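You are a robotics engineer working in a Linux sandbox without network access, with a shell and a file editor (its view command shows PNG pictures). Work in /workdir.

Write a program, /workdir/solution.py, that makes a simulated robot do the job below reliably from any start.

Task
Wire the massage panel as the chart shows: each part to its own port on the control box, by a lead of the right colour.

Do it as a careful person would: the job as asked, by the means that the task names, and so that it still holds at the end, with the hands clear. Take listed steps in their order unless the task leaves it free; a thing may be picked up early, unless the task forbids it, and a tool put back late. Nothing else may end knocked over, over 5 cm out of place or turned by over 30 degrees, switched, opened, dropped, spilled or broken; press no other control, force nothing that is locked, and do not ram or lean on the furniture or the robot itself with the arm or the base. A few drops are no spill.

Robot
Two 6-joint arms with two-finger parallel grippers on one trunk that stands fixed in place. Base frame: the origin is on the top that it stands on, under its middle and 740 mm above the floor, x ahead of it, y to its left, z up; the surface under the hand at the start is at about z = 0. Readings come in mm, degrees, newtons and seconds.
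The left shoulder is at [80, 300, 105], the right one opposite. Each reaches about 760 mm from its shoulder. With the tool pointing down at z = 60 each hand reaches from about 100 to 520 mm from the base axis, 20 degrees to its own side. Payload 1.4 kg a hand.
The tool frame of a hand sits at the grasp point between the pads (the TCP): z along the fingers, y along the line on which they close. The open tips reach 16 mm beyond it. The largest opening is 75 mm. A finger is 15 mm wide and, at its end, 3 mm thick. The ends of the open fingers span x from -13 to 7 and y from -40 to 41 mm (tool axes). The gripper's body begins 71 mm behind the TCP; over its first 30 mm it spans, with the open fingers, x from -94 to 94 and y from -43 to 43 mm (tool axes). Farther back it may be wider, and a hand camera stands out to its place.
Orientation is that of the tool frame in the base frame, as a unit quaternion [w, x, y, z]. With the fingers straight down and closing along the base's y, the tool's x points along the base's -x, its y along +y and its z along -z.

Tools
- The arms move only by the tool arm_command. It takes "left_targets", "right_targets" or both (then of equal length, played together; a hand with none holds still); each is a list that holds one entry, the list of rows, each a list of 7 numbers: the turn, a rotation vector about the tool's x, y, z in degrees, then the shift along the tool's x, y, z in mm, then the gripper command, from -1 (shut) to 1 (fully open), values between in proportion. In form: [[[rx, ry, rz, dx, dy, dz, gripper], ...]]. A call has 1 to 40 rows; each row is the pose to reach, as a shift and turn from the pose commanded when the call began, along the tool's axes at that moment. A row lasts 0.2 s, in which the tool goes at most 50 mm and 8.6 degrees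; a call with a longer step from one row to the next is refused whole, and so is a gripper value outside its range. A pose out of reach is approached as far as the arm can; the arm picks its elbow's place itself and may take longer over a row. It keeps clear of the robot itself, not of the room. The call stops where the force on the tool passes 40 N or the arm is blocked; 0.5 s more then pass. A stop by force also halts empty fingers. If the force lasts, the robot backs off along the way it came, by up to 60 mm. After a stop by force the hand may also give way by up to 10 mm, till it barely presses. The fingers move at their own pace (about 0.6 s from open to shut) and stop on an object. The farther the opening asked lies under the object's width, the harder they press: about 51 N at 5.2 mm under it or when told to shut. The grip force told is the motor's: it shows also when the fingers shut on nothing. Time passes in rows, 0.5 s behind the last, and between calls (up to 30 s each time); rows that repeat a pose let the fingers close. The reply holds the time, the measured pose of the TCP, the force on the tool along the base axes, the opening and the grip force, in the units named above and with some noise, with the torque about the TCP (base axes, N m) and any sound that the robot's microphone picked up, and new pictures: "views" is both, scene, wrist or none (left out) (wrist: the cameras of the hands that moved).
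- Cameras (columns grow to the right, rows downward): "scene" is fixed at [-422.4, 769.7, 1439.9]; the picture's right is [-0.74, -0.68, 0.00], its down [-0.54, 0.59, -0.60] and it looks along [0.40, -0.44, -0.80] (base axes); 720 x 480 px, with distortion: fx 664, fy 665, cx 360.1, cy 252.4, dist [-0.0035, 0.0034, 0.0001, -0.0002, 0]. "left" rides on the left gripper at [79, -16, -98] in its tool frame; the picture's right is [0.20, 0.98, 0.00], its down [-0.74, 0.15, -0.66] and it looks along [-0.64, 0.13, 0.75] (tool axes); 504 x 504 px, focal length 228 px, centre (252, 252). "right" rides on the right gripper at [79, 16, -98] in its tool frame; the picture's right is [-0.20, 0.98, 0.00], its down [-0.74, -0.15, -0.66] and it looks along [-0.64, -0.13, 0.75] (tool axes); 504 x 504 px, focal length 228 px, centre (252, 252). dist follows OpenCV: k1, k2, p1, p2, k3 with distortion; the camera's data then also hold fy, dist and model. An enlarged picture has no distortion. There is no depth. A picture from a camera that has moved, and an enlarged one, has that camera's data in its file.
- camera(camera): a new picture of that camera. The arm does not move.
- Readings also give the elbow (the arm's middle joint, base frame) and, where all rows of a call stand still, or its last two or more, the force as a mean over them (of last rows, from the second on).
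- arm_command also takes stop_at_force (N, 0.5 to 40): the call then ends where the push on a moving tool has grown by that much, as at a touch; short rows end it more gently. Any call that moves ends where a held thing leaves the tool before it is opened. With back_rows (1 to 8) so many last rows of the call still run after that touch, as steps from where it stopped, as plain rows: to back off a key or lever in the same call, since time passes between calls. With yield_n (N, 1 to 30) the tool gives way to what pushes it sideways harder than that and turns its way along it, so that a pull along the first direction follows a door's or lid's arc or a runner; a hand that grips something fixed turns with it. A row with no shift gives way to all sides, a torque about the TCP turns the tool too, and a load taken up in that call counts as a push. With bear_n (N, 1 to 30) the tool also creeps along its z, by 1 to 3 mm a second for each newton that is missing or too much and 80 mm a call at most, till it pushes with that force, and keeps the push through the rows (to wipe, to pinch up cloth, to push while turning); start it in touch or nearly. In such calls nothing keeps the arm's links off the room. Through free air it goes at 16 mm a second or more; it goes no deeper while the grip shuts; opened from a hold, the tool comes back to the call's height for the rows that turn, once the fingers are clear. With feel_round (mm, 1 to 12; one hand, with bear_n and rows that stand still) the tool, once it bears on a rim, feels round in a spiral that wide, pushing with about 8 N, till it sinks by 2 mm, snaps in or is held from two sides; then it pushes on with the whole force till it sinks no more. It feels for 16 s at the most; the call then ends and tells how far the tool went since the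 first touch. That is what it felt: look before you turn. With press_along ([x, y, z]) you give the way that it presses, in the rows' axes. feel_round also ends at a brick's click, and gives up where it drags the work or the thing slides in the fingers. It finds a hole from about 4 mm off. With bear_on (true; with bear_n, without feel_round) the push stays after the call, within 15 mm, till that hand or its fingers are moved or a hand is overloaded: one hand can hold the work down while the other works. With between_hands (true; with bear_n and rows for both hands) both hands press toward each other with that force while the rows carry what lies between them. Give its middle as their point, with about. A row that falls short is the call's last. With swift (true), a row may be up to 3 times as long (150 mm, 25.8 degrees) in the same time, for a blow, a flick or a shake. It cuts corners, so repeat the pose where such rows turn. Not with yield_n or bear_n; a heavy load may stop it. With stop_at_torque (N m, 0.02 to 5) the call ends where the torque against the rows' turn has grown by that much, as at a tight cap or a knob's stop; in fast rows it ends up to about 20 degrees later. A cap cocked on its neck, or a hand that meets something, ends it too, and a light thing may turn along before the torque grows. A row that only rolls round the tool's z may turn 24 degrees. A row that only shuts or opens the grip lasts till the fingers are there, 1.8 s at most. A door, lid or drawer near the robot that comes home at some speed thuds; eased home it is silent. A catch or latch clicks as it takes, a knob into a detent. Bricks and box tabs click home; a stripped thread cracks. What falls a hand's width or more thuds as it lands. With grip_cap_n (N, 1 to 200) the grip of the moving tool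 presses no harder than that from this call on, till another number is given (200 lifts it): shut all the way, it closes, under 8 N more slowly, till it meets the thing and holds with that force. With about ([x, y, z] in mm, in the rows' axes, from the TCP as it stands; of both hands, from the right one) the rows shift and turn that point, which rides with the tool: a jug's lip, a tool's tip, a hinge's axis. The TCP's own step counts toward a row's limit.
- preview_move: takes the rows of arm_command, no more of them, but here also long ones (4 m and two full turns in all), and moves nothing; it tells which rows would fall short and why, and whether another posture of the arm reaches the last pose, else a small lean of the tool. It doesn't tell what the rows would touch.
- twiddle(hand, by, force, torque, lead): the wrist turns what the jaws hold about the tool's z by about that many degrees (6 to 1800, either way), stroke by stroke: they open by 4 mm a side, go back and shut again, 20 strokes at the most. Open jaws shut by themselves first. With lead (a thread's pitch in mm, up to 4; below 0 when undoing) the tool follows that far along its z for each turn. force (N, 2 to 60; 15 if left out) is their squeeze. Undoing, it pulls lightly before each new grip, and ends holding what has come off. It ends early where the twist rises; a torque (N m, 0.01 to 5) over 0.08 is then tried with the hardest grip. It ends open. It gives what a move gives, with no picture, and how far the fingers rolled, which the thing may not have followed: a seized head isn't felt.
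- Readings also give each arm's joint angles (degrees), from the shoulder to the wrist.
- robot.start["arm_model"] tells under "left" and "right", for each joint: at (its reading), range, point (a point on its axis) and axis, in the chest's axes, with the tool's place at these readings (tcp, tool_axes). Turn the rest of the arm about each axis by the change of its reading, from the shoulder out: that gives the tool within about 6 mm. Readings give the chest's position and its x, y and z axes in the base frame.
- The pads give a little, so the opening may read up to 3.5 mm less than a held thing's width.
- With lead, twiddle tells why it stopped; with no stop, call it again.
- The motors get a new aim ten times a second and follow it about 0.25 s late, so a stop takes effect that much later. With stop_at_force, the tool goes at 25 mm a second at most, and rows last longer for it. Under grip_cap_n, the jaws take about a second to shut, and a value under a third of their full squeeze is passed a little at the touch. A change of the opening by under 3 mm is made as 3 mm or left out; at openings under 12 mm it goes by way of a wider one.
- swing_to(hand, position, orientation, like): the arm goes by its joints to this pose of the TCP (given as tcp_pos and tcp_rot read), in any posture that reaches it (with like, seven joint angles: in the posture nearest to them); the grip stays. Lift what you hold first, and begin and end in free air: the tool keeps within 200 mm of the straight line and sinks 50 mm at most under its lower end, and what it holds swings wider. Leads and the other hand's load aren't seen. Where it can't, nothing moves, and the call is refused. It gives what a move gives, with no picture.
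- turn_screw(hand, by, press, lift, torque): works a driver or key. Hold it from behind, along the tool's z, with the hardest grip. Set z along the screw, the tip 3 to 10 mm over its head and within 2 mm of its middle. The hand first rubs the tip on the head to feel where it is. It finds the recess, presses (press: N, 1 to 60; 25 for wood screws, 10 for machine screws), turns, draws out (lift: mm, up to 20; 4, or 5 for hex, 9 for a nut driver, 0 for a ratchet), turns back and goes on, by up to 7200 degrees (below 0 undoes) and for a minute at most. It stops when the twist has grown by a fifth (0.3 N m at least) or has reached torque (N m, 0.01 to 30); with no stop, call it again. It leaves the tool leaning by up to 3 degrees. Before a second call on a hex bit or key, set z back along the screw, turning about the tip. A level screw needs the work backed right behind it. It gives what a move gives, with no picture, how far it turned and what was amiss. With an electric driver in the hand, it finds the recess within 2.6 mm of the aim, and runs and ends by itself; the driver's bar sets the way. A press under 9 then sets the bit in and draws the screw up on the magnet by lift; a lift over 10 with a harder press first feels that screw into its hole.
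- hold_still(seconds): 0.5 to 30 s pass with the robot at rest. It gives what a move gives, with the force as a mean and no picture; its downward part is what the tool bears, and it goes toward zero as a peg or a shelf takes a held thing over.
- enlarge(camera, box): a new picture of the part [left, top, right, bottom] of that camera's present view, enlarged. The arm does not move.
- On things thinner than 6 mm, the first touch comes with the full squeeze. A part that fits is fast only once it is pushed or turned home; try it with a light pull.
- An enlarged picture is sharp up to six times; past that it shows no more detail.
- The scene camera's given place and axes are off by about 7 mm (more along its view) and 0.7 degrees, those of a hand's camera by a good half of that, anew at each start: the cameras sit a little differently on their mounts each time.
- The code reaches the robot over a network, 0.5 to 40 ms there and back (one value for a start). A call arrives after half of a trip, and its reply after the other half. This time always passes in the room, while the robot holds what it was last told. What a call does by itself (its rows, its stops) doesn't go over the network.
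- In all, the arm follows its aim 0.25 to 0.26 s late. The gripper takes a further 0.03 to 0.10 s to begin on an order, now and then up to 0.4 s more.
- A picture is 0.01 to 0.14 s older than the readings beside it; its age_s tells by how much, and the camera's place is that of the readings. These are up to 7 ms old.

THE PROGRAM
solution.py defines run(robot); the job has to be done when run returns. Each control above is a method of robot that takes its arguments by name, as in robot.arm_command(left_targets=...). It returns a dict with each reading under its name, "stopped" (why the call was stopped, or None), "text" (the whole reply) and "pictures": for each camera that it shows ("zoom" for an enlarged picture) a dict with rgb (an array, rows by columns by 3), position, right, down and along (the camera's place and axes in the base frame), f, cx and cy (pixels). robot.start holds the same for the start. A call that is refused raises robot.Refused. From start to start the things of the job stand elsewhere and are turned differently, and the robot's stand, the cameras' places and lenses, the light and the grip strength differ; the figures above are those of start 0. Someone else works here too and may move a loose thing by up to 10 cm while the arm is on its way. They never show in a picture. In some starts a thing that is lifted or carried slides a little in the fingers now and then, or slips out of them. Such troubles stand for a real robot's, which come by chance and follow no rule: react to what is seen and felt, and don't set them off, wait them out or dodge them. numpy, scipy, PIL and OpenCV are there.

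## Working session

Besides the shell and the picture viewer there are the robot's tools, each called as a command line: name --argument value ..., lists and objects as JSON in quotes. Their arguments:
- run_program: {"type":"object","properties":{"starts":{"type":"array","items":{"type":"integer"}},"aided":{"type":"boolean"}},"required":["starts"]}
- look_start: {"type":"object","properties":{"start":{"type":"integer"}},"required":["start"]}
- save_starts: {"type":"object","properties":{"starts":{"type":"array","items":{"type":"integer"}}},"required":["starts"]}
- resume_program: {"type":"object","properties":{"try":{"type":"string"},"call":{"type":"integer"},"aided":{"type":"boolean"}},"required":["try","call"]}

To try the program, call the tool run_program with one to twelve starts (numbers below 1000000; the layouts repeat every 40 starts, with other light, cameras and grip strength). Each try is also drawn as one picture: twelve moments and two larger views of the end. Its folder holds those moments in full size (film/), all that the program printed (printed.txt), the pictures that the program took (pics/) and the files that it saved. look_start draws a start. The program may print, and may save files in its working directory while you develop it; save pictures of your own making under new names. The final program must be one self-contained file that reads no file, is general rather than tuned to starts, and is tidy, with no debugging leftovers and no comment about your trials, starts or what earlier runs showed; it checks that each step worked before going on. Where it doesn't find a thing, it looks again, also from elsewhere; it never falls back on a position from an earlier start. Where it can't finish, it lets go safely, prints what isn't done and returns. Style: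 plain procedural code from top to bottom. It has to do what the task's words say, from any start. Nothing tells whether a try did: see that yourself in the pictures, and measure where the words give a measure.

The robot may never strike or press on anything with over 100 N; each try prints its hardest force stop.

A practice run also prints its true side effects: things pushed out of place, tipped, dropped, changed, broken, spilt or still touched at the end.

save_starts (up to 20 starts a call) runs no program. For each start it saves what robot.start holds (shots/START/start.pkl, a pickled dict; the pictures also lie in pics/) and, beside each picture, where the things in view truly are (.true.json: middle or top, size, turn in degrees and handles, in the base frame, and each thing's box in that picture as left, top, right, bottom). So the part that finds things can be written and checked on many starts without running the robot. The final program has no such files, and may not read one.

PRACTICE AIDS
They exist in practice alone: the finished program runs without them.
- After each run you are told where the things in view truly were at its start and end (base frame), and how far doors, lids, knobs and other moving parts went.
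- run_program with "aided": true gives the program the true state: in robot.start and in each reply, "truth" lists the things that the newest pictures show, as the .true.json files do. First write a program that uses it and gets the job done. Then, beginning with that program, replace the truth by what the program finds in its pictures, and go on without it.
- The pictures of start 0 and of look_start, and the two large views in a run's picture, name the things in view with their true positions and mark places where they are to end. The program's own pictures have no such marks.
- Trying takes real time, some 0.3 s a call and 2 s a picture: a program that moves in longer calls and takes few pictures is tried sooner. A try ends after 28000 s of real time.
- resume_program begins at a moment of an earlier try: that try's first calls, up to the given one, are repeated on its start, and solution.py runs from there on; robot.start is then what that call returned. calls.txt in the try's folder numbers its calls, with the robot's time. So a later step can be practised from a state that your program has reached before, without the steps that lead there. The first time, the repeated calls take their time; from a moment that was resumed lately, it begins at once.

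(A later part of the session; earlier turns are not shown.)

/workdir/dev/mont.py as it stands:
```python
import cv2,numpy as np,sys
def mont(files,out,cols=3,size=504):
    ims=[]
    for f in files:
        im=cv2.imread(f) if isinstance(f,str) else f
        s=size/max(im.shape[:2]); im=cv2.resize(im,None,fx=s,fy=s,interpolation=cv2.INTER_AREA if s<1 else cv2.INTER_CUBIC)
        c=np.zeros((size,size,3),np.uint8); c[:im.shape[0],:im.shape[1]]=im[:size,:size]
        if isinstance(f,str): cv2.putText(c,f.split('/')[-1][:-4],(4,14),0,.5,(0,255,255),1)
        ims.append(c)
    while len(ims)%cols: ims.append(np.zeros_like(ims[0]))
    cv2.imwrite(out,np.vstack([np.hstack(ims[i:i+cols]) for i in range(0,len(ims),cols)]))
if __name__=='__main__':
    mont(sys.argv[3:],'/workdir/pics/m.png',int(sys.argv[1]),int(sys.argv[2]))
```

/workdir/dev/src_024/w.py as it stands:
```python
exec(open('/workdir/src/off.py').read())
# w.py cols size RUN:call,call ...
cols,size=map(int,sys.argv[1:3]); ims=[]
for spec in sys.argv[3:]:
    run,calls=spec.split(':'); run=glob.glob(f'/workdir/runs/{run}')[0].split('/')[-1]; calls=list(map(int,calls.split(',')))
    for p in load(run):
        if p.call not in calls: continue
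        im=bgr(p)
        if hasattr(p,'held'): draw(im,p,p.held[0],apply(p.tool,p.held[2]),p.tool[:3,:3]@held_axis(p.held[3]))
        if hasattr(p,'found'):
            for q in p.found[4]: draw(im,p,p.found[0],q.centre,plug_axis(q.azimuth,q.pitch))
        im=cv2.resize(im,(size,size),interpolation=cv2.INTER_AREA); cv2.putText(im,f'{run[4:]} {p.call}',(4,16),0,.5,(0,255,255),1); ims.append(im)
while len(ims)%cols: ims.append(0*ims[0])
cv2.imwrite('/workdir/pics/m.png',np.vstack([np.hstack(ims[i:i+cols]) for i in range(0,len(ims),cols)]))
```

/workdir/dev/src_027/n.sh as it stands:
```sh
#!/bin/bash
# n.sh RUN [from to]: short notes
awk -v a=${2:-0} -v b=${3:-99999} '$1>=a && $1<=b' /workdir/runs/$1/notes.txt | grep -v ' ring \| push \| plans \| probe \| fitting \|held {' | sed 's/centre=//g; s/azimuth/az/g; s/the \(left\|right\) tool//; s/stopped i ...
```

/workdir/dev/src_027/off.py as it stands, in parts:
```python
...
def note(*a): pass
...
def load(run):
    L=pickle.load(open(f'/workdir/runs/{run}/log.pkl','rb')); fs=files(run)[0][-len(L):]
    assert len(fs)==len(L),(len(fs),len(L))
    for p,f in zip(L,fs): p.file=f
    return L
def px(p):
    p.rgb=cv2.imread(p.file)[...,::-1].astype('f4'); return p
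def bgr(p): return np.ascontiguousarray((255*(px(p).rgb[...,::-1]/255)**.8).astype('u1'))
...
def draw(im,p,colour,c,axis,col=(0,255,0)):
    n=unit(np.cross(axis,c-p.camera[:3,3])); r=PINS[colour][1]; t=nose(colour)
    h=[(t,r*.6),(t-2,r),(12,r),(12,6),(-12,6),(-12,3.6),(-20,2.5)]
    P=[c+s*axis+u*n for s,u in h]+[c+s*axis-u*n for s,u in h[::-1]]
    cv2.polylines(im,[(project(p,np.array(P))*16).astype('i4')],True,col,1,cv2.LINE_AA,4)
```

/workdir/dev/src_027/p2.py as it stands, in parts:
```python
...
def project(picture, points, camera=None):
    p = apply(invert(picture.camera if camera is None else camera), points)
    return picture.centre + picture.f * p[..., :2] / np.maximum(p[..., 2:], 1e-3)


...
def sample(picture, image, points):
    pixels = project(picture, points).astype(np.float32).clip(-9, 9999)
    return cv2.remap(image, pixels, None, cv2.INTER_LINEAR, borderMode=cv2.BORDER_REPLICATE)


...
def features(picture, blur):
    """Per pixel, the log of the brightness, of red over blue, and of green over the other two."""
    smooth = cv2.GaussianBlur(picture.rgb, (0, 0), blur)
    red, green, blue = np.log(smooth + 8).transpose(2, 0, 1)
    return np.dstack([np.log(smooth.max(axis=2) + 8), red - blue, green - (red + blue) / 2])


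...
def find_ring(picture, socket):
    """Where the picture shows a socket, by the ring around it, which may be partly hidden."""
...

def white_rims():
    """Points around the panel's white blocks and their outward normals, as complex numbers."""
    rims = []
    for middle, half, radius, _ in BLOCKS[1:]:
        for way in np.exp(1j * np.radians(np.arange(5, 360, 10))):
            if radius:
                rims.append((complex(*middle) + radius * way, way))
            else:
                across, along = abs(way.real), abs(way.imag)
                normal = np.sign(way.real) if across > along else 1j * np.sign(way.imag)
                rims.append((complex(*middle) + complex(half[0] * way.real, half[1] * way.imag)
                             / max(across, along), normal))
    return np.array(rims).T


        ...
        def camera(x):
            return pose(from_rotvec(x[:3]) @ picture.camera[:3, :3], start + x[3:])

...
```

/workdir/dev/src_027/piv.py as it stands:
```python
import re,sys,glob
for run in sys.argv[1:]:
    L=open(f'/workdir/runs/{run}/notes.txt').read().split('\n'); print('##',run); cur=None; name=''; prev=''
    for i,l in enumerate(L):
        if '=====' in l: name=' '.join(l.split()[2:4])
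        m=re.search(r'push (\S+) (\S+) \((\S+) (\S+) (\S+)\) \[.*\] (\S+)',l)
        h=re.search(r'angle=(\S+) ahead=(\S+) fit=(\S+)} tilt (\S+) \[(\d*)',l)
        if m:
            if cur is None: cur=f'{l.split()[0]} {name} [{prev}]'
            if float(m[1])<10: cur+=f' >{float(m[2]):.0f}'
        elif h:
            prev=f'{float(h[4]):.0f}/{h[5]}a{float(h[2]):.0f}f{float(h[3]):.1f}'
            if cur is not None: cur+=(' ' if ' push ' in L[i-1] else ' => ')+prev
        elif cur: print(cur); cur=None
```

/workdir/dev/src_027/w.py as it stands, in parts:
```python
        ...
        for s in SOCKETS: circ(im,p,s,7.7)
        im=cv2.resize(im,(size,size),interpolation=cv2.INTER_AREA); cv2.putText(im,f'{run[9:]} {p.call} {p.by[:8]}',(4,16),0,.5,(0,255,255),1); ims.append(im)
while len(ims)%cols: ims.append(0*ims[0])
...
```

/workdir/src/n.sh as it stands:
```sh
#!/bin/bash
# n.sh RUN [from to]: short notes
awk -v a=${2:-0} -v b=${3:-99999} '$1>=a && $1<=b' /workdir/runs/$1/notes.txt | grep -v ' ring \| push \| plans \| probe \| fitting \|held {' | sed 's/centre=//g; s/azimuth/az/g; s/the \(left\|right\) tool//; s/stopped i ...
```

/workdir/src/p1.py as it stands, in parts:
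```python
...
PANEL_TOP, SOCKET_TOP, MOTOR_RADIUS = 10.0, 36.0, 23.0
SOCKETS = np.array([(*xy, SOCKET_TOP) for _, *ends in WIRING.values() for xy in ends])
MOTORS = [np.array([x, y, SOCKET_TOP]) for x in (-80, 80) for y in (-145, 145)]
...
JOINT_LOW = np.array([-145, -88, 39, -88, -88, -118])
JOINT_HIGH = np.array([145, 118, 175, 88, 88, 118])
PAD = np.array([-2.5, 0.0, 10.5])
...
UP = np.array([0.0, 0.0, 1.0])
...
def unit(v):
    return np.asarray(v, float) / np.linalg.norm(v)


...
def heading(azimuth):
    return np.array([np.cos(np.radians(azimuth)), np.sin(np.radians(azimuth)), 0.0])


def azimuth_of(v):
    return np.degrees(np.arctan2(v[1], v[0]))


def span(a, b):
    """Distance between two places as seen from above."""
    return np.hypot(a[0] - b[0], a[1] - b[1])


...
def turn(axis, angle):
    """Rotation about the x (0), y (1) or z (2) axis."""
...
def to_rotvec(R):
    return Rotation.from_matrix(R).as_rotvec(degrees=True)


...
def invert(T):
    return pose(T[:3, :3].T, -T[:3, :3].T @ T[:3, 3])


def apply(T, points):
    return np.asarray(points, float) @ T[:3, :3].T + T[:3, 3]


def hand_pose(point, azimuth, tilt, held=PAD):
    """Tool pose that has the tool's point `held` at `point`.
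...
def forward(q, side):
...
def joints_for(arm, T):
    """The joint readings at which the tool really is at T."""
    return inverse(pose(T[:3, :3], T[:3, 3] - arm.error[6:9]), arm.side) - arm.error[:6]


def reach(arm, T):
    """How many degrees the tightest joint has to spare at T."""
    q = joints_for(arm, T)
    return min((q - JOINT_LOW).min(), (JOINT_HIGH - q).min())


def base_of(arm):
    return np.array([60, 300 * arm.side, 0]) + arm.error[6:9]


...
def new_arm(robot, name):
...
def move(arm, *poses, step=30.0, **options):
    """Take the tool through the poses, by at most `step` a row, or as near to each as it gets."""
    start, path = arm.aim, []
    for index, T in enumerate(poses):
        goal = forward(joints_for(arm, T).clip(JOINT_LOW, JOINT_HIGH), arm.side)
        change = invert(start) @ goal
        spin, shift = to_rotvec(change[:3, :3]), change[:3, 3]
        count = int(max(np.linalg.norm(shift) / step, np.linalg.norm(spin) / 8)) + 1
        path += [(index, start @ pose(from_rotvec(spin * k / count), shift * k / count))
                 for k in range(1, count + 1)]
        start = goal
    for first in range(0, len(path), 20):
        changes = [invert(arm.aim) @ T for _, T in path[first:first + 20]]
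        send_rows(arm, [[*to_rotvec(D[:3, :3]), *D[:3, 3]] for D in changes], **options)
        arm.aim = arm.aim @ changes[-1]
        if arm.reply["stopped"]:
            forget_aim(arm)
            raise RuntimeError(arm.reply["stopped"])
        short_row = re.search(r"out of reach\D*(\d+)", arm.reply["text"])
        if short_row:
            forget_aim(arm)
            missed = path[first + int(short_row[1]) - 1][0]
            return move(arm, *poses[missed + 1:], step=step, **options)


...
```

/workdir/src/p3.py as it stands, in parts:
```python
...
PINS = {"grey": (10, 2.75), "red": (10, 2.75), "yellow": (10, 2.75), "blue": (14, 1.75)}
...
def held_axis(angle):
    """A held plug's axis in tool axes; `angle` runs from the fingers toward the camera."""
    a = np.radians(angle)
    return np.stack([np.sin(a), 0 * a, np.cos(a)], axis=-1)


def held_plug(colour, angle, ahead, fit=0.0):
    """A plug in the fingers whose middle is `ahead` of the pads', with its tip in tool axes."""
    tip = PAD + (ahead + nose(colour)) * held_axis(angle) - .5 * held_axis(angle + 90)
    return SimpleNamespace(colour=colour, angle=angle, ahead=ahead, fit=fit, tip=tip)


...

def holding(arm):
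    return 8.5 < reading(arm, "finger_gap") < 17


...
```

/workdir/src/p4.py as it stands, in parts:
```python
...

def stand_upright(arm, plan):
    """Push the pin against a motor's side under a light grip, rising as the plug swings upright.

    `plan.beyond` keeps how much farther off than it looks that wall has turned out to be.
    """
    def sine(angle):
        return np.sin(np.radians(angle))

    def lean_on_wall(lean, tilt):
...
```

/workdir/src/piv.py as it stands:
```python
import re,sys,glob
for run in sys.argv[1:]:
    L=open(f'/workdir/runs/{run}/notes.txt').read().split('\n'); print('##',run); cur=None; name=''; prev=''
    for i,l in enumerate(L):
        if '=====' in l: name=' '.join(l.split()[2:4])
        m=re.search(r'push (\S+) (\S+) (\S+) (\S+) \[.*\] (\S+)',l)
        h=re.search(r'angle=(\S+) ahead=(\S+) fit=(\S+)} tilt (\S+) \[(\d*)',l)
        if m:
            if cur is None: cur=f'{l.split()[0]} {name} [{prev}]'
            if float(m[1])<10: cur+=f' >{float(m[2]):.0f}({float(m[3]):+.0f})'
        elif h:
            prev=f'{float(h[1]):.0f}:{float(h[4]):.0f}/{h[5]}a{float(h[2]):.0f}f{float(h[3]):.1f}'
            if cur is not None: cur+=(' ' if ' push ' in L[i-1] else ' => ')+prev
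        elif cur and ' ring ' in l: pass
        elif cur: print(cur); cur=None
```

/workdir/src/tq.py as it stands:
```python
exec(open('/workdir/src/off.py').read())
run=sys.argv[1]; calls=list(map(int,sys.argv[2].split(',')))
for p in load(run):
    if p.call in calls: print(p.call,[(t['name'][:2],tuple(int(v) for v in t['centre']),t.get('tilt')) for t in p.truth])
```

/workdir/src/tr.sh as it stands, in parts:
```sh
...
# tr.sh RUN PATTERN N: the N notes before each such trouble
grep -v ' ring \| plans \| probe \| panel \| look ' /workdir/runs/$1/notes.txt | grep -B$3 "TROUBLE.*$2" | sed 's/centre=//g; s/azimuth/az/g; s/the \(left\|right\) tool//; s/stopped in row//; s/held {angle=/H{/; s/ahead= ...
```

View /workdir/pics/m.png

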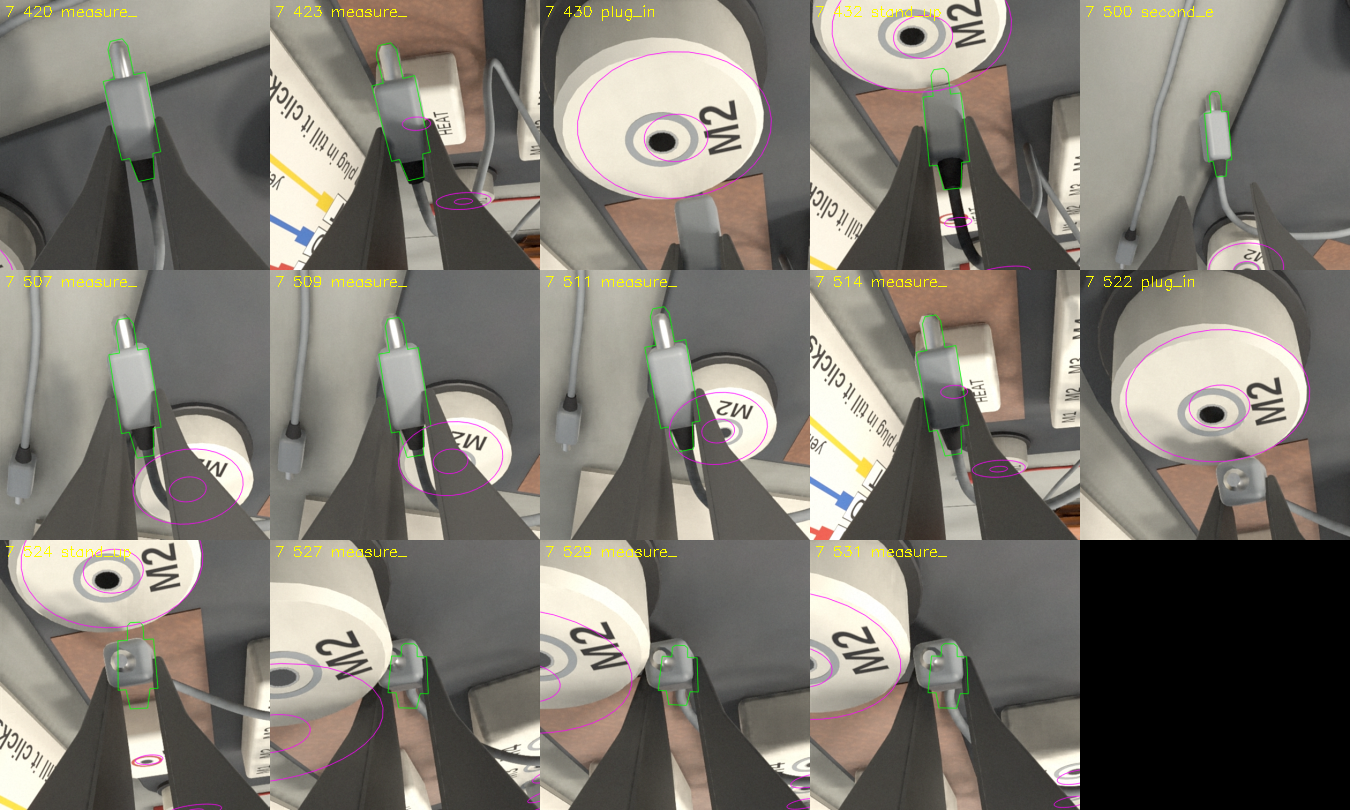

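```bash
cd /workdir/src; python3 w.py 6 240 028_start11:278-292 028_start46:301-316 028_start120:282-296; python3 tq.py 028_start11 284,292 | cut -c1-400; for s in 11 46 120; do grep -m3 ' side \| probe' <(awk '$1>275' ../runs/028_start$s/notes.txt | sed -n '/M1 1/,$p') | sed 's/centre=//g; s/azimuth/az/g' | cut -c1-170 | head -2; done; python3 piv.py 028_start12 028_start85 | grep 'BATT 1'; cat > z.py <<'E'
exec(open('/workdir/src/off.py').read())
for run in sys.argv[1:]:
    L=load(run); last={}; C=L[3].error[6:9]*[1,1,0]
    for p in L:
        for t in p.truth:
            if 46<t['centre'][2]<54 and t.get('tilt',90)<12:
                s=min(SOCKETS,key=lambda s:span(s,t['centre']+C)); k=tuple(s[:2].astype(int)); z=t['centre'][2]
                if span(s,t['centre']+C)<14 and p.tag!='insert':
                    if z>=49 and last.get(k)!=z or last.get(k,0)>=49 and z<49: print(run,p.call,p.tag,k,t['name'],last.get(k),'->',z,t['tilt'])
                    last[k]=z
E
python3 z.py 028_start59 028_start23 028_start43 | head -20
```

```text
284 [('gr', (392, 81, 47), 0), ('gr', (361, 292, 9), 71), ('gr', (500, -187, 6), 90), ('gr', (244, 341, 6), 90), ('gr', (528, 386, 6), 90), ('gr', (205, -260, 6), 90), ('re', (212, 291, 6), 90), ('re', (500, 291, 6), 90), ('bl', (356, 33, 45), 0), ('bl', (280, 73, 45), 0)]
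292 [('gr', (392, 81, 47), 0), ('gr', (363, 291, 46), 90), ('gr', (500, -187, 6), 90), ('gr', (244, 341, 6), 90), ('gr', (528, 386, 6), 90), ('gr', (205, -260, 6), 90), ('re', (212, 291, 6), 90), ('re', (500, 291, 6), 90), ('bl', (356, 33, 45), 0), ('bl', (280, 73, 45), 0)]
288   probe (-0.1 1.3 -2.8) [0.20 -0.80 -0.20]
312   probe (-0.2 -0.5 -2.0) [0.00 0.30 4.2]
304  side {(-22.4 265.7 14.7) az=100.6 pitch=38.7 roll=0 fit=0.83} {(-18.6 264.6 5.9) az=115.8 pitch=5.3 roll=0 fit=0.76}
312   probe (0.9 -0.2 -0.2) [-0.30 0.10 0.40]
292   probe (1.9 -0.4 -1.0) [0.70 -0.90 2.7]
309  side {(-6.9 277.1 7.8) az=89.7 pitch=13.8 roll=0 fit=0.72} {(-5.9 278.5 4.5) az=97.7 pitch=0.04 roll=0 fit=0.74}
112 BATT 1 [100:70/a1f2.2] >0(+2) 19:3/a-6f2.3 => 21:8/a-5f2.6
154 BATT 1 [43:26/a5f2.8] >0(-0) 18:1/a4f2.4 => 16:1/a4f2.9
114 BATT 1 [72:55/a2f2.9] >0(+3) 17:1/a-3f2.3 => 19:6/a-2f2.7
161 BATT 1 [33:16/a3f2.9] >0(-4) 32:14/a3f2.3 >-1(-2) 25:8/a3f2.3 >-0(-0) 20:3/a2f2.4 => 19:5/a2f2.8
028_start59 637 look_for (np.int64(11), np.int64(-48)) grey plug None -> 50.0 3
028_start43 881 look_for (np.int64(-25), np.int64(-36)) red plug None -> 49.0 3
```

View /workdir/pics/m.png

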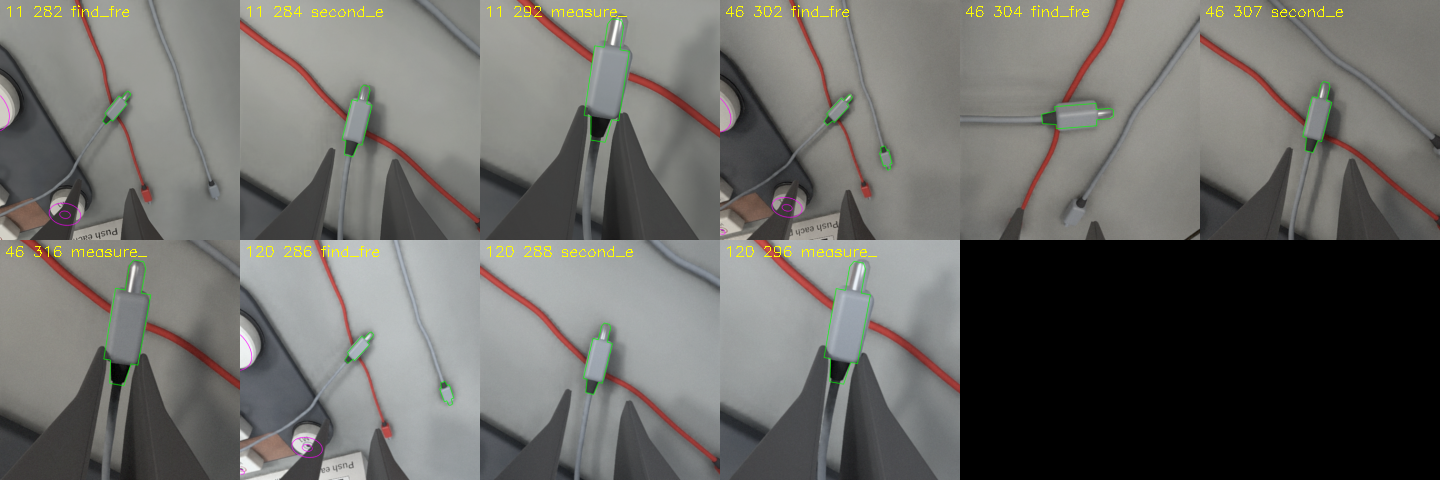

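```bash
cd /workdir/src; f(){ awk -v a=$2 -v b=$3 '$1>=a && $1<=b' ../runs/$1/notes.txt | grep -v 'ring\|plans\|push\|probe' | sed 's/centre=//g; s/azimuth/az/g; s/held {angle=/H{/' | cut -c1-130; }; f 028_start59 618 634; f 028_start43 860 876; ./n.sh 028_start23 | sed -n '/M3 0/,/M3 1/p' | grep 'hop\|feel\|eased\|heard'; python3 w.py 5 270 028_start59:622-631,683 028_start23:982; ls ../runs/028_start59; cat ../runs/028_start59/printed.txt | tail -5 | cut -c1-300; grep -h eased ../runs/028_*/notes.txt | wc -l; grep -h -B1 'eased' ../runs/028_*/notes.txt | grep -A1 True | grep eased | awk '{print int(-$5+0.5)}' | sort -n | uniq -c | tr '\n' ' '
```

```text
620   H{16.0 ahead=4.4 fit=2.5} tilt 1.1 [0]
625   hop 0 aim (2.6 -7.0 -4.5) tip (2.7 -8.1 0.7) miss (-4.0 10.5) [0.40 -0.40 13.7]
628   hop 1 aim (-1.4 3.5 -3.8) tip (-0.2 2.4 -0.8) miss (3.9 -7.3) [-0.90 -0.60 5.7]
629 [heard: snap]
629   feel (-2.1 -0.3 -10.5) [-1.6 0.70 25.4] True
630   eased (-0.6 0.5 -7.4) [-2.3 -0.50 6.0]
633 ===== M4 1 t 901.8
864   H{25.0 ahead=1.8 fit=2.6} tilt 1.7 [4]
868   hop 0 aim (1.3 -7.4 -4.5) tip (4.0 -10.1 1.3) miss (-6.2 12.4) [-0.30 0.30 10.8]
871   hop 1 aim (-4.9 5.0 -3.2) tip (-2.4 1.9 -0.3) miss (1.3 -3.2) [1.20 -1.7 5.2]
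872 [heard: snap]
872   feel (-1.7 -0.8 -10.3) [-1.8 8.8 24.7] True
873   eased (-0.4 -1.1 -6.3) [0.10 2.3 3.5]
876 ===== HEAT 1 t 1248.8
723   hop 0 aim (0.0 7.5 -4.5) tip (0.6 9.3 0.0) miss (-0.6 -10.3) [0.00 -2.0 14.7]
726   hop 1 aim (-0.6 -2.8 -4.5) tip (-3.5 -0.6 0.1) miss (10.5 4.2) [-0.60 -0.90 13.7]
729   hop 2 aim (7.8 0.6 -4.5) tip (6.5 3.6 0.2) miss (-6.3 -5.4) [0.30 -0.70 15.0]
732   hop 3 aim (2.8 -3.7 -4.5) tip (3.2 -0.4 0.2) miss (-9.9 -0.1) [1.10 -1.00 14.1]
735   hop 4 aim (-5.2 -3.8 -4.5) tip (-5.3 -0.4 0.2) miss (5.5 -1.4) [-0.10 -0.90 13.9]
738   hop 5 aim (-0.8 -5.0 -4.5) tip (0.1 -2.4 -2.8) miss (-0.6 6.1) [1.10 -0.50 5.9]
739 [heard: snap]
739   feel (-1.8 0.7 -8.8) [-1.7 -2.7 24.5] True
740   eased (0.0 0.4 -4.7) [0.30 -1.6 9.6]
calls.txt
film
film.png
job121.pkl
job163.pkl
job210.pkl
job252.pkl
job298.pkl
job32.pkl
job339.pkl
job388.pkl
job432.pkl
job484.pkl
job527.pkl
job576.pkl
job633.pkl
job75.pkl
log.pkl
notes.txt
pics
printed.txt
solution.py
All seven parts are wired.
164
     15 5      29 6      37 7      21 8      13 9       8 10       5 11       5 12 
```

View /workdir/pics/m.png

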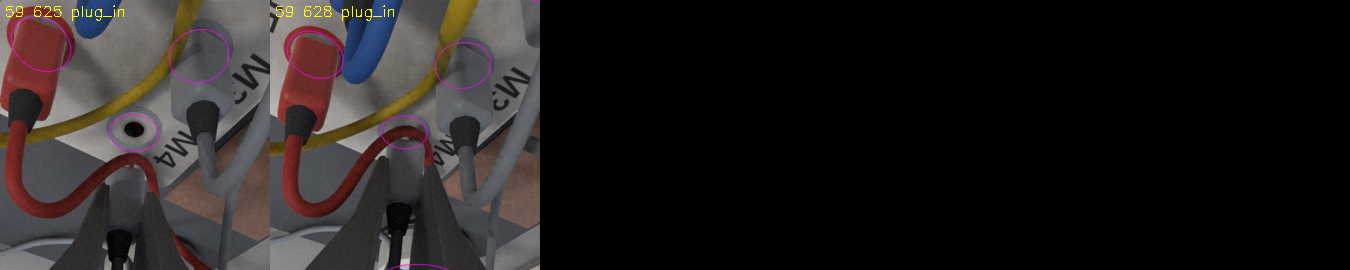

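```bash
cd /workdir/src; cat > crop.py <<'E'
exec(open('/workdir/src/off.py').read())
# crop.py RUN:from-to:x,y ... : crops round a socket in all pictures that show it
rows=[]
for spec in sys.argv[1:]:
    run,c,xy=spec.split(':'); a,b=map(int,c.split('-')); s=np.array([*map(float,xy.split(',')),42]); ims=[]
    for p in load(run):
        if a<=p.call<=b:
            u,v=project(p,s); d=np.linalg.norm(p.camera[:3,3]-s); h=32*p.f/d
            if 20<u<484 and 20<v<484 and apply(invert(p.camera),s)[2]>50:
                im=cv2.resize(cv2.getRectSubPix(bgr(p),(int(2*h),int(2*h)),(u,v)),(200,200),interpolation=cv2.INTER_CUBIC); cv2.putText(im,f'{run[9:]} {p.call}',(4,14),0,.45,(0,255,255),1); ims.append((h,p.call,im))
    ims=[i[2] for i in sorted(sorted(ims,key=lambda i:-i[0])[:7],key=lambda i:i[1])]
    rows.append(np.hstack(ims+[np.zeros((200,200,3),'u1')]*(7-len(ims))))
cv2.imwrite('/workdir/pics/m.png',np.vstack(rows))
E
python3 crop.py 028_start59:628-700:11,-48 028_start43:868-1100:-25,-36 028_start23:726-1000:11,-16
```

```text
(no output)
```

View /workdir/pics/m.png

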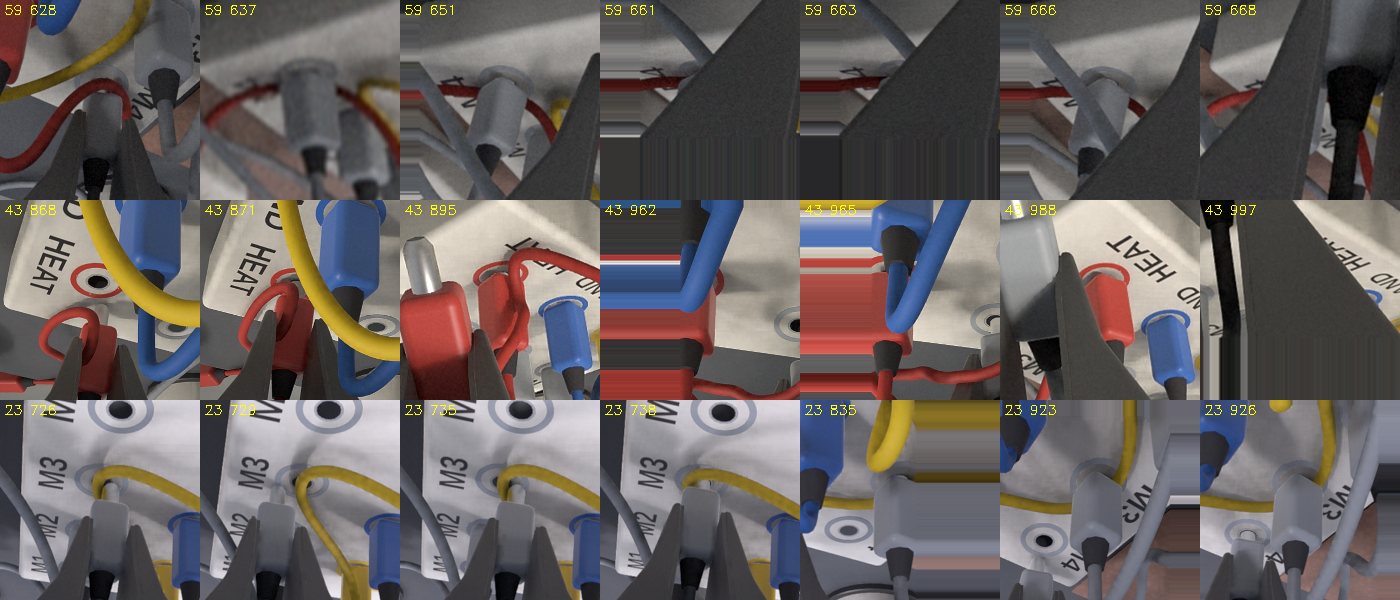

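```bash
cd /workdir/src; cp ../solution.py /workdir/dev/solution_028.py; cat p1.py p2.py > ../solution.py; cat >> ../solution.py <<'E'

import pickle
def run(robot):
    out=[]
    for name in ('left','right'):
        arm=new_arm(robot,name); xs=np.arange(270,100,-5)
        grid=[(dy,az,t,z) for dy in (-120,-80,-40,0,40,80,120) for az in (140,160,180,200,220) for t in (-25,-15,0,15) for z in (6,46)]
        grid+=[(dy,az,t,z) for dy in (-60,0,60) for az in (90,180,270) for t in (-15,15) for z in (6,120,210)]
        for dy,az,t,z in grid[::1 if name=='left' else 7]:
            Ts=[hand_pose((x,300*arm.side+dy,z),az,t) for x in xs]; D=[invert(arm.aim)@T for T in Ts]
            r=robot.preview_move(**{name+'_targets':[[[*map(float,to_rotvec(d[:3,:3])),*map(float,d[:3,3]),1.0] for d in D]]})
            out.append((name,dy,az,t,z,r['text']))
    pickle.dump(out,open('prev.pkl','wb'))
E
```

```text
(no output)
```

run_program --starts '[8]' --aided true

```text
start 8: the program ran to its end; ended at 13 s after 382 calls; force stops 0; side effects: none; picture: runs/029_start8/film.png
truly, at the start (base frame, mm): grey lead middle [356.0, 253.0, 3.0]; grey plug middle [212.0, 253.0, 6.0], turned -90.0 degrees; grey plug middle [500.0, 253.0, 6.0], turned -90.0 degrees; grey lead middle [356.0, -187.0, 3.0]; grey plug middle [500.0, -187.0, 6.0], turned -90.0 degrees; grey lead middle [449.0, 364.0, 3.0]; grey plug middle [305.0, 358.0, 6.0], turned -88.0 degrees; grey plug middle [592.0, 370.0, 6.0], turned -87.0 degrees; grey lead middle [316.0, -296.0, 3.0]; grey plug middle [174.0, -314.0, 6.0], turned -83.0 degrees; grey plug middle [459.0, -278.0, 6.0], turned -83.0 degrees; red lead middle [333.0, 329.0, 3.0]; red plug middle [194.0, 295.0, 6.0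], turned -76.0 degrees; red plug middle [468.0, 377.0, 6.0], turned -66.0 degrees; blue lead middle [356.0, -225.0, 3.0]; blue plug middle [502.0, -225.0, 6.0], turned -90.0 degrees
truly, at the end (base frame, mm): grey lead middle [356.0, 253.0, 3.0]; grey plug middle [212.0, 253.0, 6.0], turned -90.0 degrees; grey plug middle [500.0, 253.0, 6.0], turned -90.0 degrees; grey lead middle [356.0, -187.0, 3.0]; grey plug middle [500.0, -187.0, 6.0], turned -90.0 degrees; grey lead middle [449.0, 364.0, 3.0]; grey plug middle [305.0, 358.0, 6.0], turned -88.0 degrees; grey plug middle [592.0, 370.0, 6.0], turned -87.0 degrees; grey lead middle [316.0, -296.0, 3.0]; grey plug middle [174.0, -314.0, 6.0], turned -83.0 degrees; grey plug middle [459.0, -278.0, 6.0], turned -83.0 degrees; red lead middle [333.0, 329.0, 3.0]; red plug middle [194.0, 295.0, 6.0], turned -76.0 degrees; red plug middle [468.0, 377.0, 6.0], turned -66.0 degrees; blue lead middle [356.0, -225.0, 3.0]; blue plug middle [502.0, -225.0, 6.0], turned -90.0 degrees
```

```bash
cd /workdir/src; cat > prev.py <<'E'
exec(open('/workdir/src/off.py').read())
import re
O=pickle.load(open('/workdir/runs/029_start8/prev.pkl','rb')); xs=np.arange(270,100,-5); R={}
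print(O[24*5+3][5][:420])
for name,dy,az,t,z,txt in O:
    m=re.search(r'row (\d+): ([^;]*);',txt); R[name,dy,az,t,z]=(xs[int(m[1])-1],m[2]) if m else (100,'')
import collections; print(collections.Counter(v[1] for v in R.values()))
for z in (6,46):
  for t in (-25,-15,0,15):
    if z==6 or t==-15: print('z',z,'tilt',t,' | '.join(' '.join('%3d%s'%(R['left',dy,az,t,z][0],'' if 'body' in R['left',dy,az,t,z][1] else '*') for az in (140,160,180,200,220)) for dy in (-80,-40,0,40,80)))
pickle.dump(R,open('/workdir/dev/body.pkl','wb'))
E
python3 prev.py
```

```text
left hand would fall short: row 22, 23, 24, 25, 26, 27, 28, 29, 30, 31, 32, 33, 34 (row 22: the arm would meet the robot's body; short by 6.0 mm and 0.0 degrees; no clear posture reaches the last pose from here)
Counter({"the arm would meet the robot's body": 310, '': 35, 'joint 4 at its end (1 is at the shoulder)': 35})
z 6 tilt -25 100* 100* 100* 115 135 | 165 160 110 110 135 | 175 175 165 145 120 | 150 165 165 160 140 | 135 115 140 140 135
z 6 tilt -15 165 100* 105 125 145 | 185 185 135 125 150 | 185 195 190 155 125 | 150 180 185 180 155 | 145 125 160 170 160
z 6 tilt 0 205 165 125 145 155 | 215 220 180 145 165 | 190 220 220 180 150 | 165 195 220 210 175 | 150 145 190 205 185
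z 6 tilt 15 235 230 140 160 160 | 235 250 225 165 180 | 200 250 255 210 170 | 175 210 250 240 190 | 155 155 225 240 210
z 46 tilt -15 120 100* 115 135 150 | 165 160 120 135 155 | 165 170 170 130 140 | 155 155 165 160 140 | 150 135 115 140 140
```

```bash
cd /workdir/src; cat > prev2.py <<'E'
exec(open('/workdir/src/off.py').read())
R=pickle.load(open('/workdir/dev/body.pkl','rb'))
K=[k for k in R if 'body' in R[k][1]]; side=np.array([1 if k[0]=='left' else -1 for k in K])
T=np.array([hand_pose((R[k][0]+2.5,k[1],k[4]),k[2],k[3]) for k in K])
def dist(p,T,side):
    c=np.einsum('nij,nj->ni',T[:,:3,:3],np.c_[0*side+p[0],-side*p[1],0*side+p[2]])+T[:,:3,3]
    r=np.hypot(c[:,0]-p[3],c[:,1])-p[4]; h=c[:,2]-p[5]
    return np.hypot(r.clip(0),h.clip(0))-p[6]+np.minimum(np.maximum(r,h),0)
s=least_squares(lambda p:dist(p,T,side),[85,16,-105,60,30,100,30],loss='soft_l1'); d=dist(s.x,T,side); print(s.x.round(1),np.percentile(d,[0,5,25,50,75,95,100]).round(1))
for k,v in sorted(zip(K,d),key=lambda a:-a[1])[:14]: print(k,R[k][0],round(v,1),end='; ')
E
python3 prev2.py
```

```text
[  21.     1.  -100.2   56.7  147.5  166.2   -9.7] [-49.7 -37.5  -9.7   0.2   2.5  12.2  64.3]
('left', -60, 90, 15, 120) 140 64.3; ('left', -60, 180, 15, 120) 125 64.3; ('left', 0, 180, 15, 120) 150 64.3; ('left', 60, 180, 15, 120) 125 64.3; ('left', 60, 270, 15, 120) 135 64.3; ('right', 0, 180, 15, 120) 150 64.3; ('left', -60, 270, 15, 6) 185 34.8; ('left', 60, 90, 15, 6) 185 33.3; ('left', -120, 220, 15, 6) 150 26.3; ('left', 120, 140, 15, 6) 145 22.8; ('left', -120, 220, 15, 46) 130 20.4; ('left', 120, 140, 15, 46) 125 17.6; ('left', -120, 220, 0, 6) 140 14.4; ('left', 60, 180, 15, 6) 245 13.6; 
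```

```bash
cd /workdir/src; cat > prev2.py <<'E'
exec(open('/workdir/src/off.py').read())
from scipy.optimize import differential_evolution as de
R=pickle.load(open('/workdir/dev/body.pkl','rb'))
K=[k for k in R if 'body' in R[k][1] and k[4]<100 and k[3]<=0]; side=np.array([1 if k[0]=='left' else -1 for k in K])
T=np.array([hand_pose((R[k][0]+2.5,k[1],k[4]),k[2],k[3]) for k in K])
def cam(p,T,side): return np.einsum('nij,nj->ni',T[:,:3,:3],np.c_[0*side+p[0],-side*p[1],0*side+p[2]])+T[:,:3,3]
def dist(p,T,side):
    c=cam(p,T,side); a=np.linalg.norm(c-[p[3],0,p[4]],axis=1)-p[5]
    w=np.einsum('nij,j->ni',T[:,:3,:3],[p[6],0,p[7]])+T[:,:3,3]
    return np.minimum(a,np.linalg.norm(w-[p[8],0,p[9]],axis=1)-p[10])
s=de(lambda p:np.abs(dist(p,T,side)).mean(),[(60,110),(0,30),(-130,-80),(30,100),(30,160),(30,120),(-120,30),(-260,-40),(30,100),(0,200),(30,160)],seed=1,maxiter=300,tol=1e-4); d=dist(s.x,T,side); print(s.x.round(1),np.percentile(d,[0,5,25,50,75,95,100]).round(1))
c=cam(s.x,T,side); a=np.linalg.norm(c-[s.x[3],0,s.x[4]],axis=1)-s.x[5]
for k,v,b in sorted(zip(K,d,a),key=lambda a:-a[1])[:8]: print(k,R[k][0],round(v,1),round(b),end='; ')
print(); print('second sphere active',[(k[1:],int(R[k][0])) for k,v,b in zip(K,d,a) if b>v+8][::4])
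E
python3 prev2.py
```

```text
[ 87.1  21.4 -80.   60.  105.6  71.9 -57.7 -63.6  51.5 103.2 160. ] [-27.3 -11.7  -3.6   0.    3.8  14.   26.6]
('left', -120, 180, -25, 46) 110 26.6 82; ('left', 120, 180, -25, 46) 105 22.9 44; ('left', -80, 140, -25, 46) 120 21.0 21; ('left', -120, 180, -15, 46) 110 19.5 79; ('right', 120, 180, -15, 46) 110 19.5 79; ('left', -120, 200, -25, 6) 115 17.8 86; ('left', 120, 180, -15, 46) 105 15.8 40; ('left', -120, 200, -25, 46) 120 14.4 97; 
second sphere active [((-120, 180, -25, 46), 110), ((-120, 200, -25, 6), 115), ((-120, 200, 0, 6), 130), ((-120, 220, -15, 6), 135), ((-80, 160, 0, 46), 105), ((-80, 180, 0, 6), 125), ((-80, 200, -15, 6), 125), ((-80, 220, -25, 6), 135), ((-80, 220, 0, 6), 155), ((-40, 180, 0, 46), 130), ((-40, 200, -15, 46), 135), ((-40, 220, -25, 46), 150), ((-40, 220, 0, 46), 170), ((0, 220, -15, 46), 140), ((40, 140, -15, 46), 155), ((80, 140, -25, 46), 145), ((80, 140, 0, 46), 155), ((80, 160, 0, 6), 145), ((120, 140, -25, 46), 125), ((120, 140, 0, 46), 125), ((120, 160, -15, 46), 120), ((120, 180, -15, 46), 105), ((-60, 270, -15, 6), 180), ((60, 270, -15, 6), 155), ((-80, 220, 0, 46), 155), ((80, 160, -15, 6), 125), ((120, 180, -15, 46), 110)]
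```

```bash
cd /workdir/src; cp -r /workdir/src /workdir/dev/src_028; python3 - <<'E'
def sub(f,a,b):
    s=open(f).read(); assert s.count(a)==1,(f,a,s.count(a)); open(f,'w').write(s.replace(a,b))
sub('p1.py','''def base_of(arm):''','''def within_range(q):
    """The nearest joint angles that the arm may take; where it can't stretch so far, the hand keeps its turn."""
    bend = max(JOINT_LOW[2] - q[2], 0)
    return (q + bend * np.array([0, -.5, 1, -.5, 0, 0])).clip(JOINT_LOW, JOINT_HIGH)


def clear_of_shoulder(arm, T):
    """True if neither the camera nor the gripper comes too near the arm's own shoulder."""
    q = joints_for(arm, T)
    camera, pads = apply(forward(q, arm.side), [(87, -21 * arm.side, -80), PAD]) - [60, 300 * arm.side, 105]
    return np.linalg.norm(camera) > 82 and np.hypot(*pads[:2]) > 118 + .25 * abs(q[5])


def base_of(arm):''')
sub('p1.py','goal = forward(joints_for(arm, T).clip(JOINT_LOW, JOINT_HIGH), arm.side)','goal = forward(within_range(joints_for(arm, T)), arm.side)')
sub('p2.py','''def white_rims():''','''def find_motor(picture, motor):
    """Where the picture shows a motor, by the rim of its white top on the side away from the camera."""
    image = np.log(cv2.GaussianBlur(picture.rgb.min(axis=2), (0, 0), 1.5) + 8)
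    away = azimuth_of(motor - picture.camera[:3, 3])
    spokes = np.array([heading(away + swing) for swing in range(-90, 91, 6)])
    centre = motor
    for width, grain in ((24, 1), (1.5, .25)):
        centres = centre + np.pad(np.mgrid[-width:width:grain, -width:width:grain].reshape(2, -1).T,
                                  ((0, 0), (0, 1)))
        inner, outer = (sample(picture, image, centres[:, None] + (MOTOR_RADIUS + out) * spokes)
                        for out in (-1.2, 1.2))
        scores = np.tanh(2 * (inner - outer)).mean(axis=1)
        centre = centres[scores.argmax()]
    note('   rim',centre-motor,scores.max())
    return centre if scores.max() > .3 else motor


def white_rims():''')
sub('p3.py','''def holding(arm):''','''def find_pin_offset(arm, picture, held):
    """How far the held plug's pin stands to the side of the middle between the fingers."""
    image, radius = features(picture, 1), PINS[held.colour][1]
    offsets = np.arange(-4, 4.1, .1)
    pin = held.tip - np.outer(np.linspace(2.5, PINS[held.colour][0] - 3, 5), held_axis(held.angle))

    def edge(across):
        inner, outer = (sample(picture, image, apply(picture.tool, pin + np.outer(offsets + y, [0, 1, 0])[:, None]))
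                        for y in (across - .35, across + .35))
        size = np.linalg.norm(inner - outer, axis=-1)
        return (size / (size + .15)).mean(axis=1)

    left, right = edge(-radius), edge(radius)
    return offsets[np.argmax(left + right + np.minimum(left, right) - (offsets / 5) ** 2)]


def holding(arm):''')
E
cat > ev.py <<'E'
exec(open('/workdir/src/off.py').read())
R=pickle.load(open('/workdir/dev/body.pkl','rb')); bad=[]
for k,(x,why) in R.items():
    if 'body' in why:
        side=1 if k[0]=='left' else -1; arm=SimpleNamespace(side=side,error=np.zeros(15)); T=hand_pose((x,300*side+k[1],k[4]),k[2],k[3])
        if clear_of_shoulder(arm,T) and reach(arm,T)>2: bad.append((k[1:],int(x)))
print(len(bad),bad[:12])
S=[]; note=lambda *a:S.append(a[2]); D=[]; ims=[]
for run in sys.argv[1:]:
    L=load(run); off=[]
    for i,p in enumerate(L):
        if p.tag=='stand_upright':
            px(p); P=apply(p.tool,PAD); m=min(MOTORS,key=lambda m:span(m,P)); w=unit((m-P)*[1,1,0]); r=find_ring(p,m)-m; q=find_motor(p,m)-m
            D.append((r@w if r.any() else np.nan,q@w,(q-r)@np.cross(UP,w) if r.any() else np.nan,S[-1]))
            if not r.any() or abs((q-r)@w)>1.5: print(run[4:],p.call,np.round(D[-1],1),end=' | ')
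        if hasattr(p,'held') and i+1<len(L) and L[i+1].tag=='insert':
            px(p); col,_,c,a=p.held; h=held_plug(col,a,(c-PAD)@held_axis(a)); y=find_pin_offset(None,p,h); off.append('%s%.1f'%(p.arm[0],y))
            if abs(y)>1.2 and len(ims)<20:
                im=bgr(p); u,v=project(p,apply(p.tool,h.tip+[0,y,0])); draw(im,p,col,apply(p.tool,c+[0,y,0]),p.tool[:3,:3]@held_axis(a)); im=cv2.getRectSubPix(im,(130,130),(u,v+30)); cv2.putText(im,f'{run[9:]} {p.call} {y:.1f}',(2,12),0,.4,(0,255,255),1); ims.append(im)
    print('\n',run,' '.join(off))
D=np.array(D); print('rim-ring along',np.nanmedian(D[:,1]-D[:,0]),np.nanstd(D[:,1]-D[:,0]),'across',np.nanstd(D[:,2]),'score',np.percentile(D[:,3],[0,5,50]))
while len(ims)%10: ims.append(0*ims[0])
cv2.imwrite('/workdir/pics/m.png',np.vstack([np.hstack(ims[i:i+10]) for i in range(0,len(ims),10)]))
E
python3 ev.py 028_start{8,11,23,43,46,59} 2>&1 | cut -c1-700;  grep -h 'feel' ../runs/028_*/notes.txt | awk '{k=($1==p+1)?k+1:1; p=$1; if($NF=="True")c[k]++} END{for(i in c)print "click at push",i,c[i]}'
```

```text
56 [((-120, 140, 15, 6), 215), ((-120, 180, -25, 46), 110), ((-120, 180, -15, 46), 110), ((-120, 180, 15, 6), 125), ((-120, 200, -25, 6), 115), ((-120, 200, -25, 46), 120), ((-120, 200, -15, 6), 115), ((-120, 200, -15, 46), 120), ((-120, 200, 0, 6), 130), ((-120, 200, 15, 6), 140), ((-120, 220, -25, 6), 125), ((-120, 220, -25, 46), 125)]
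start8 538 [nan 3.6 nan 0.8] | start8 553 [nan 5.  nan 0.8] | 
 028_start8 l-0.5 r1.1 r0.6 l-0.3 l-0.6 l-0.2 l-0.7 r0.6 r0.6 l-0.4 l-0.4 r0.2
start11 554 [nan 6.2 nan 0.8] | 
 028_start11 l-0.4 r0.8 r0.1 l-0.6 l-0.5 l-0.1 l-0.6 r0.4 r0.4 l-0.8 l-0.3 l-0.4 r0.6 r1.1 r1.0 r0.8 r0.4 r1.1 r1.1 r1.0 r0.8 r1.0
start23 258 [ nan -5.5  nan  0.8] | start23 464 [nan 7.6 nan 0.9] | start23 812 [ nan -0.1  nan  0.8] | 
 028_start23 l-0.3 l-0.4 l-0.3 l-0.7 l-0.3 l-0.4 l-0.4 l-0.6 l2.3 l-0.5 l-0.1 l-0.6 l-0.2 l-0.4 l-0.4 l-0.6 l-0.3 l0.0 l0.0 l0.5 l0.7
start43 548 [nan 6.2 nan 0.8] | start43 560 [nan 2.2 nan 0.8] | start43 572 [nan 2.7 nan 0.8] | start43 584 [nan 2.2 nan 0.8] | start43 596 [nan 2.2 nan 0.8] | start43 608 [nan 2.7 nan 0.8] | start43 645 [nan 6.2 nan 0.7] | start43 762 [nan 5.7 nan 0.8] | start43 774 [nan 3.4 nan 0.5] | start43 793 [nan 1.1 nan 0.8] | start43 805 [nan 1.6 nan 0.8] | start43 817 [nan 1.2 nan 0.8] | start43 853 [nan 2.6 nan 0.8] | 
 028_start43 l-0.5 r0.3 r0.5 l-0.4 l-0.4 l-0.7 l-1.4 r1.2 r0.6 l-1.0 l0.7 l1.5 l0.5 l0.6 l1.4 l-0.2 r0.1 r-1.0 r1.1
start46 493 [ 4.2  5.8 -0.4  0.9] | start46 585 [nan 3.3 nan 0.8] | start46 635 [ 6.5  8.9 -0.7  0.9] | start46 678 [ 5.1  7.1 -0.3  0.9] | start46 901 [ nan 24.7  nan  1. ] | start46 920 [ nan 24.8  nan  1. ] | start46 932 [ nan 24.2  nan  1. ] | start46 944 [ nan 25.   nan  0.9] | start46 1062 [ 2.6  4.1 -0.5  0.9] | 
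 028_start46 l-0.3 r0.7 r0.6 r0.2 l-0.2 l-0.3 l-0.2 l-0.5 r0.4 r0.1 l-1.0 l-0.1 r0.0 r0.4 r0.3 r0.4 r0.4 r0.4 r0.2 r0.6 r0.6 r0.4 r1.2
start59 505 [ nan -1.3  nan  0.7] | 
 028_start59 l-0.4 l0.1 l-0.4 l0.1 l-0.5 l0.0 l-0.3 l-0.3 l-0.6 l-0.2 l0.0 l-0.1 l1.3 l-0.4
rim-ring along 0.3464530370079826 0.6605006920997654 across 0.271347949103307 score [0.54 0.77 0.91]
click at push 1 131
click at push 2 1
click at push 3 1
```

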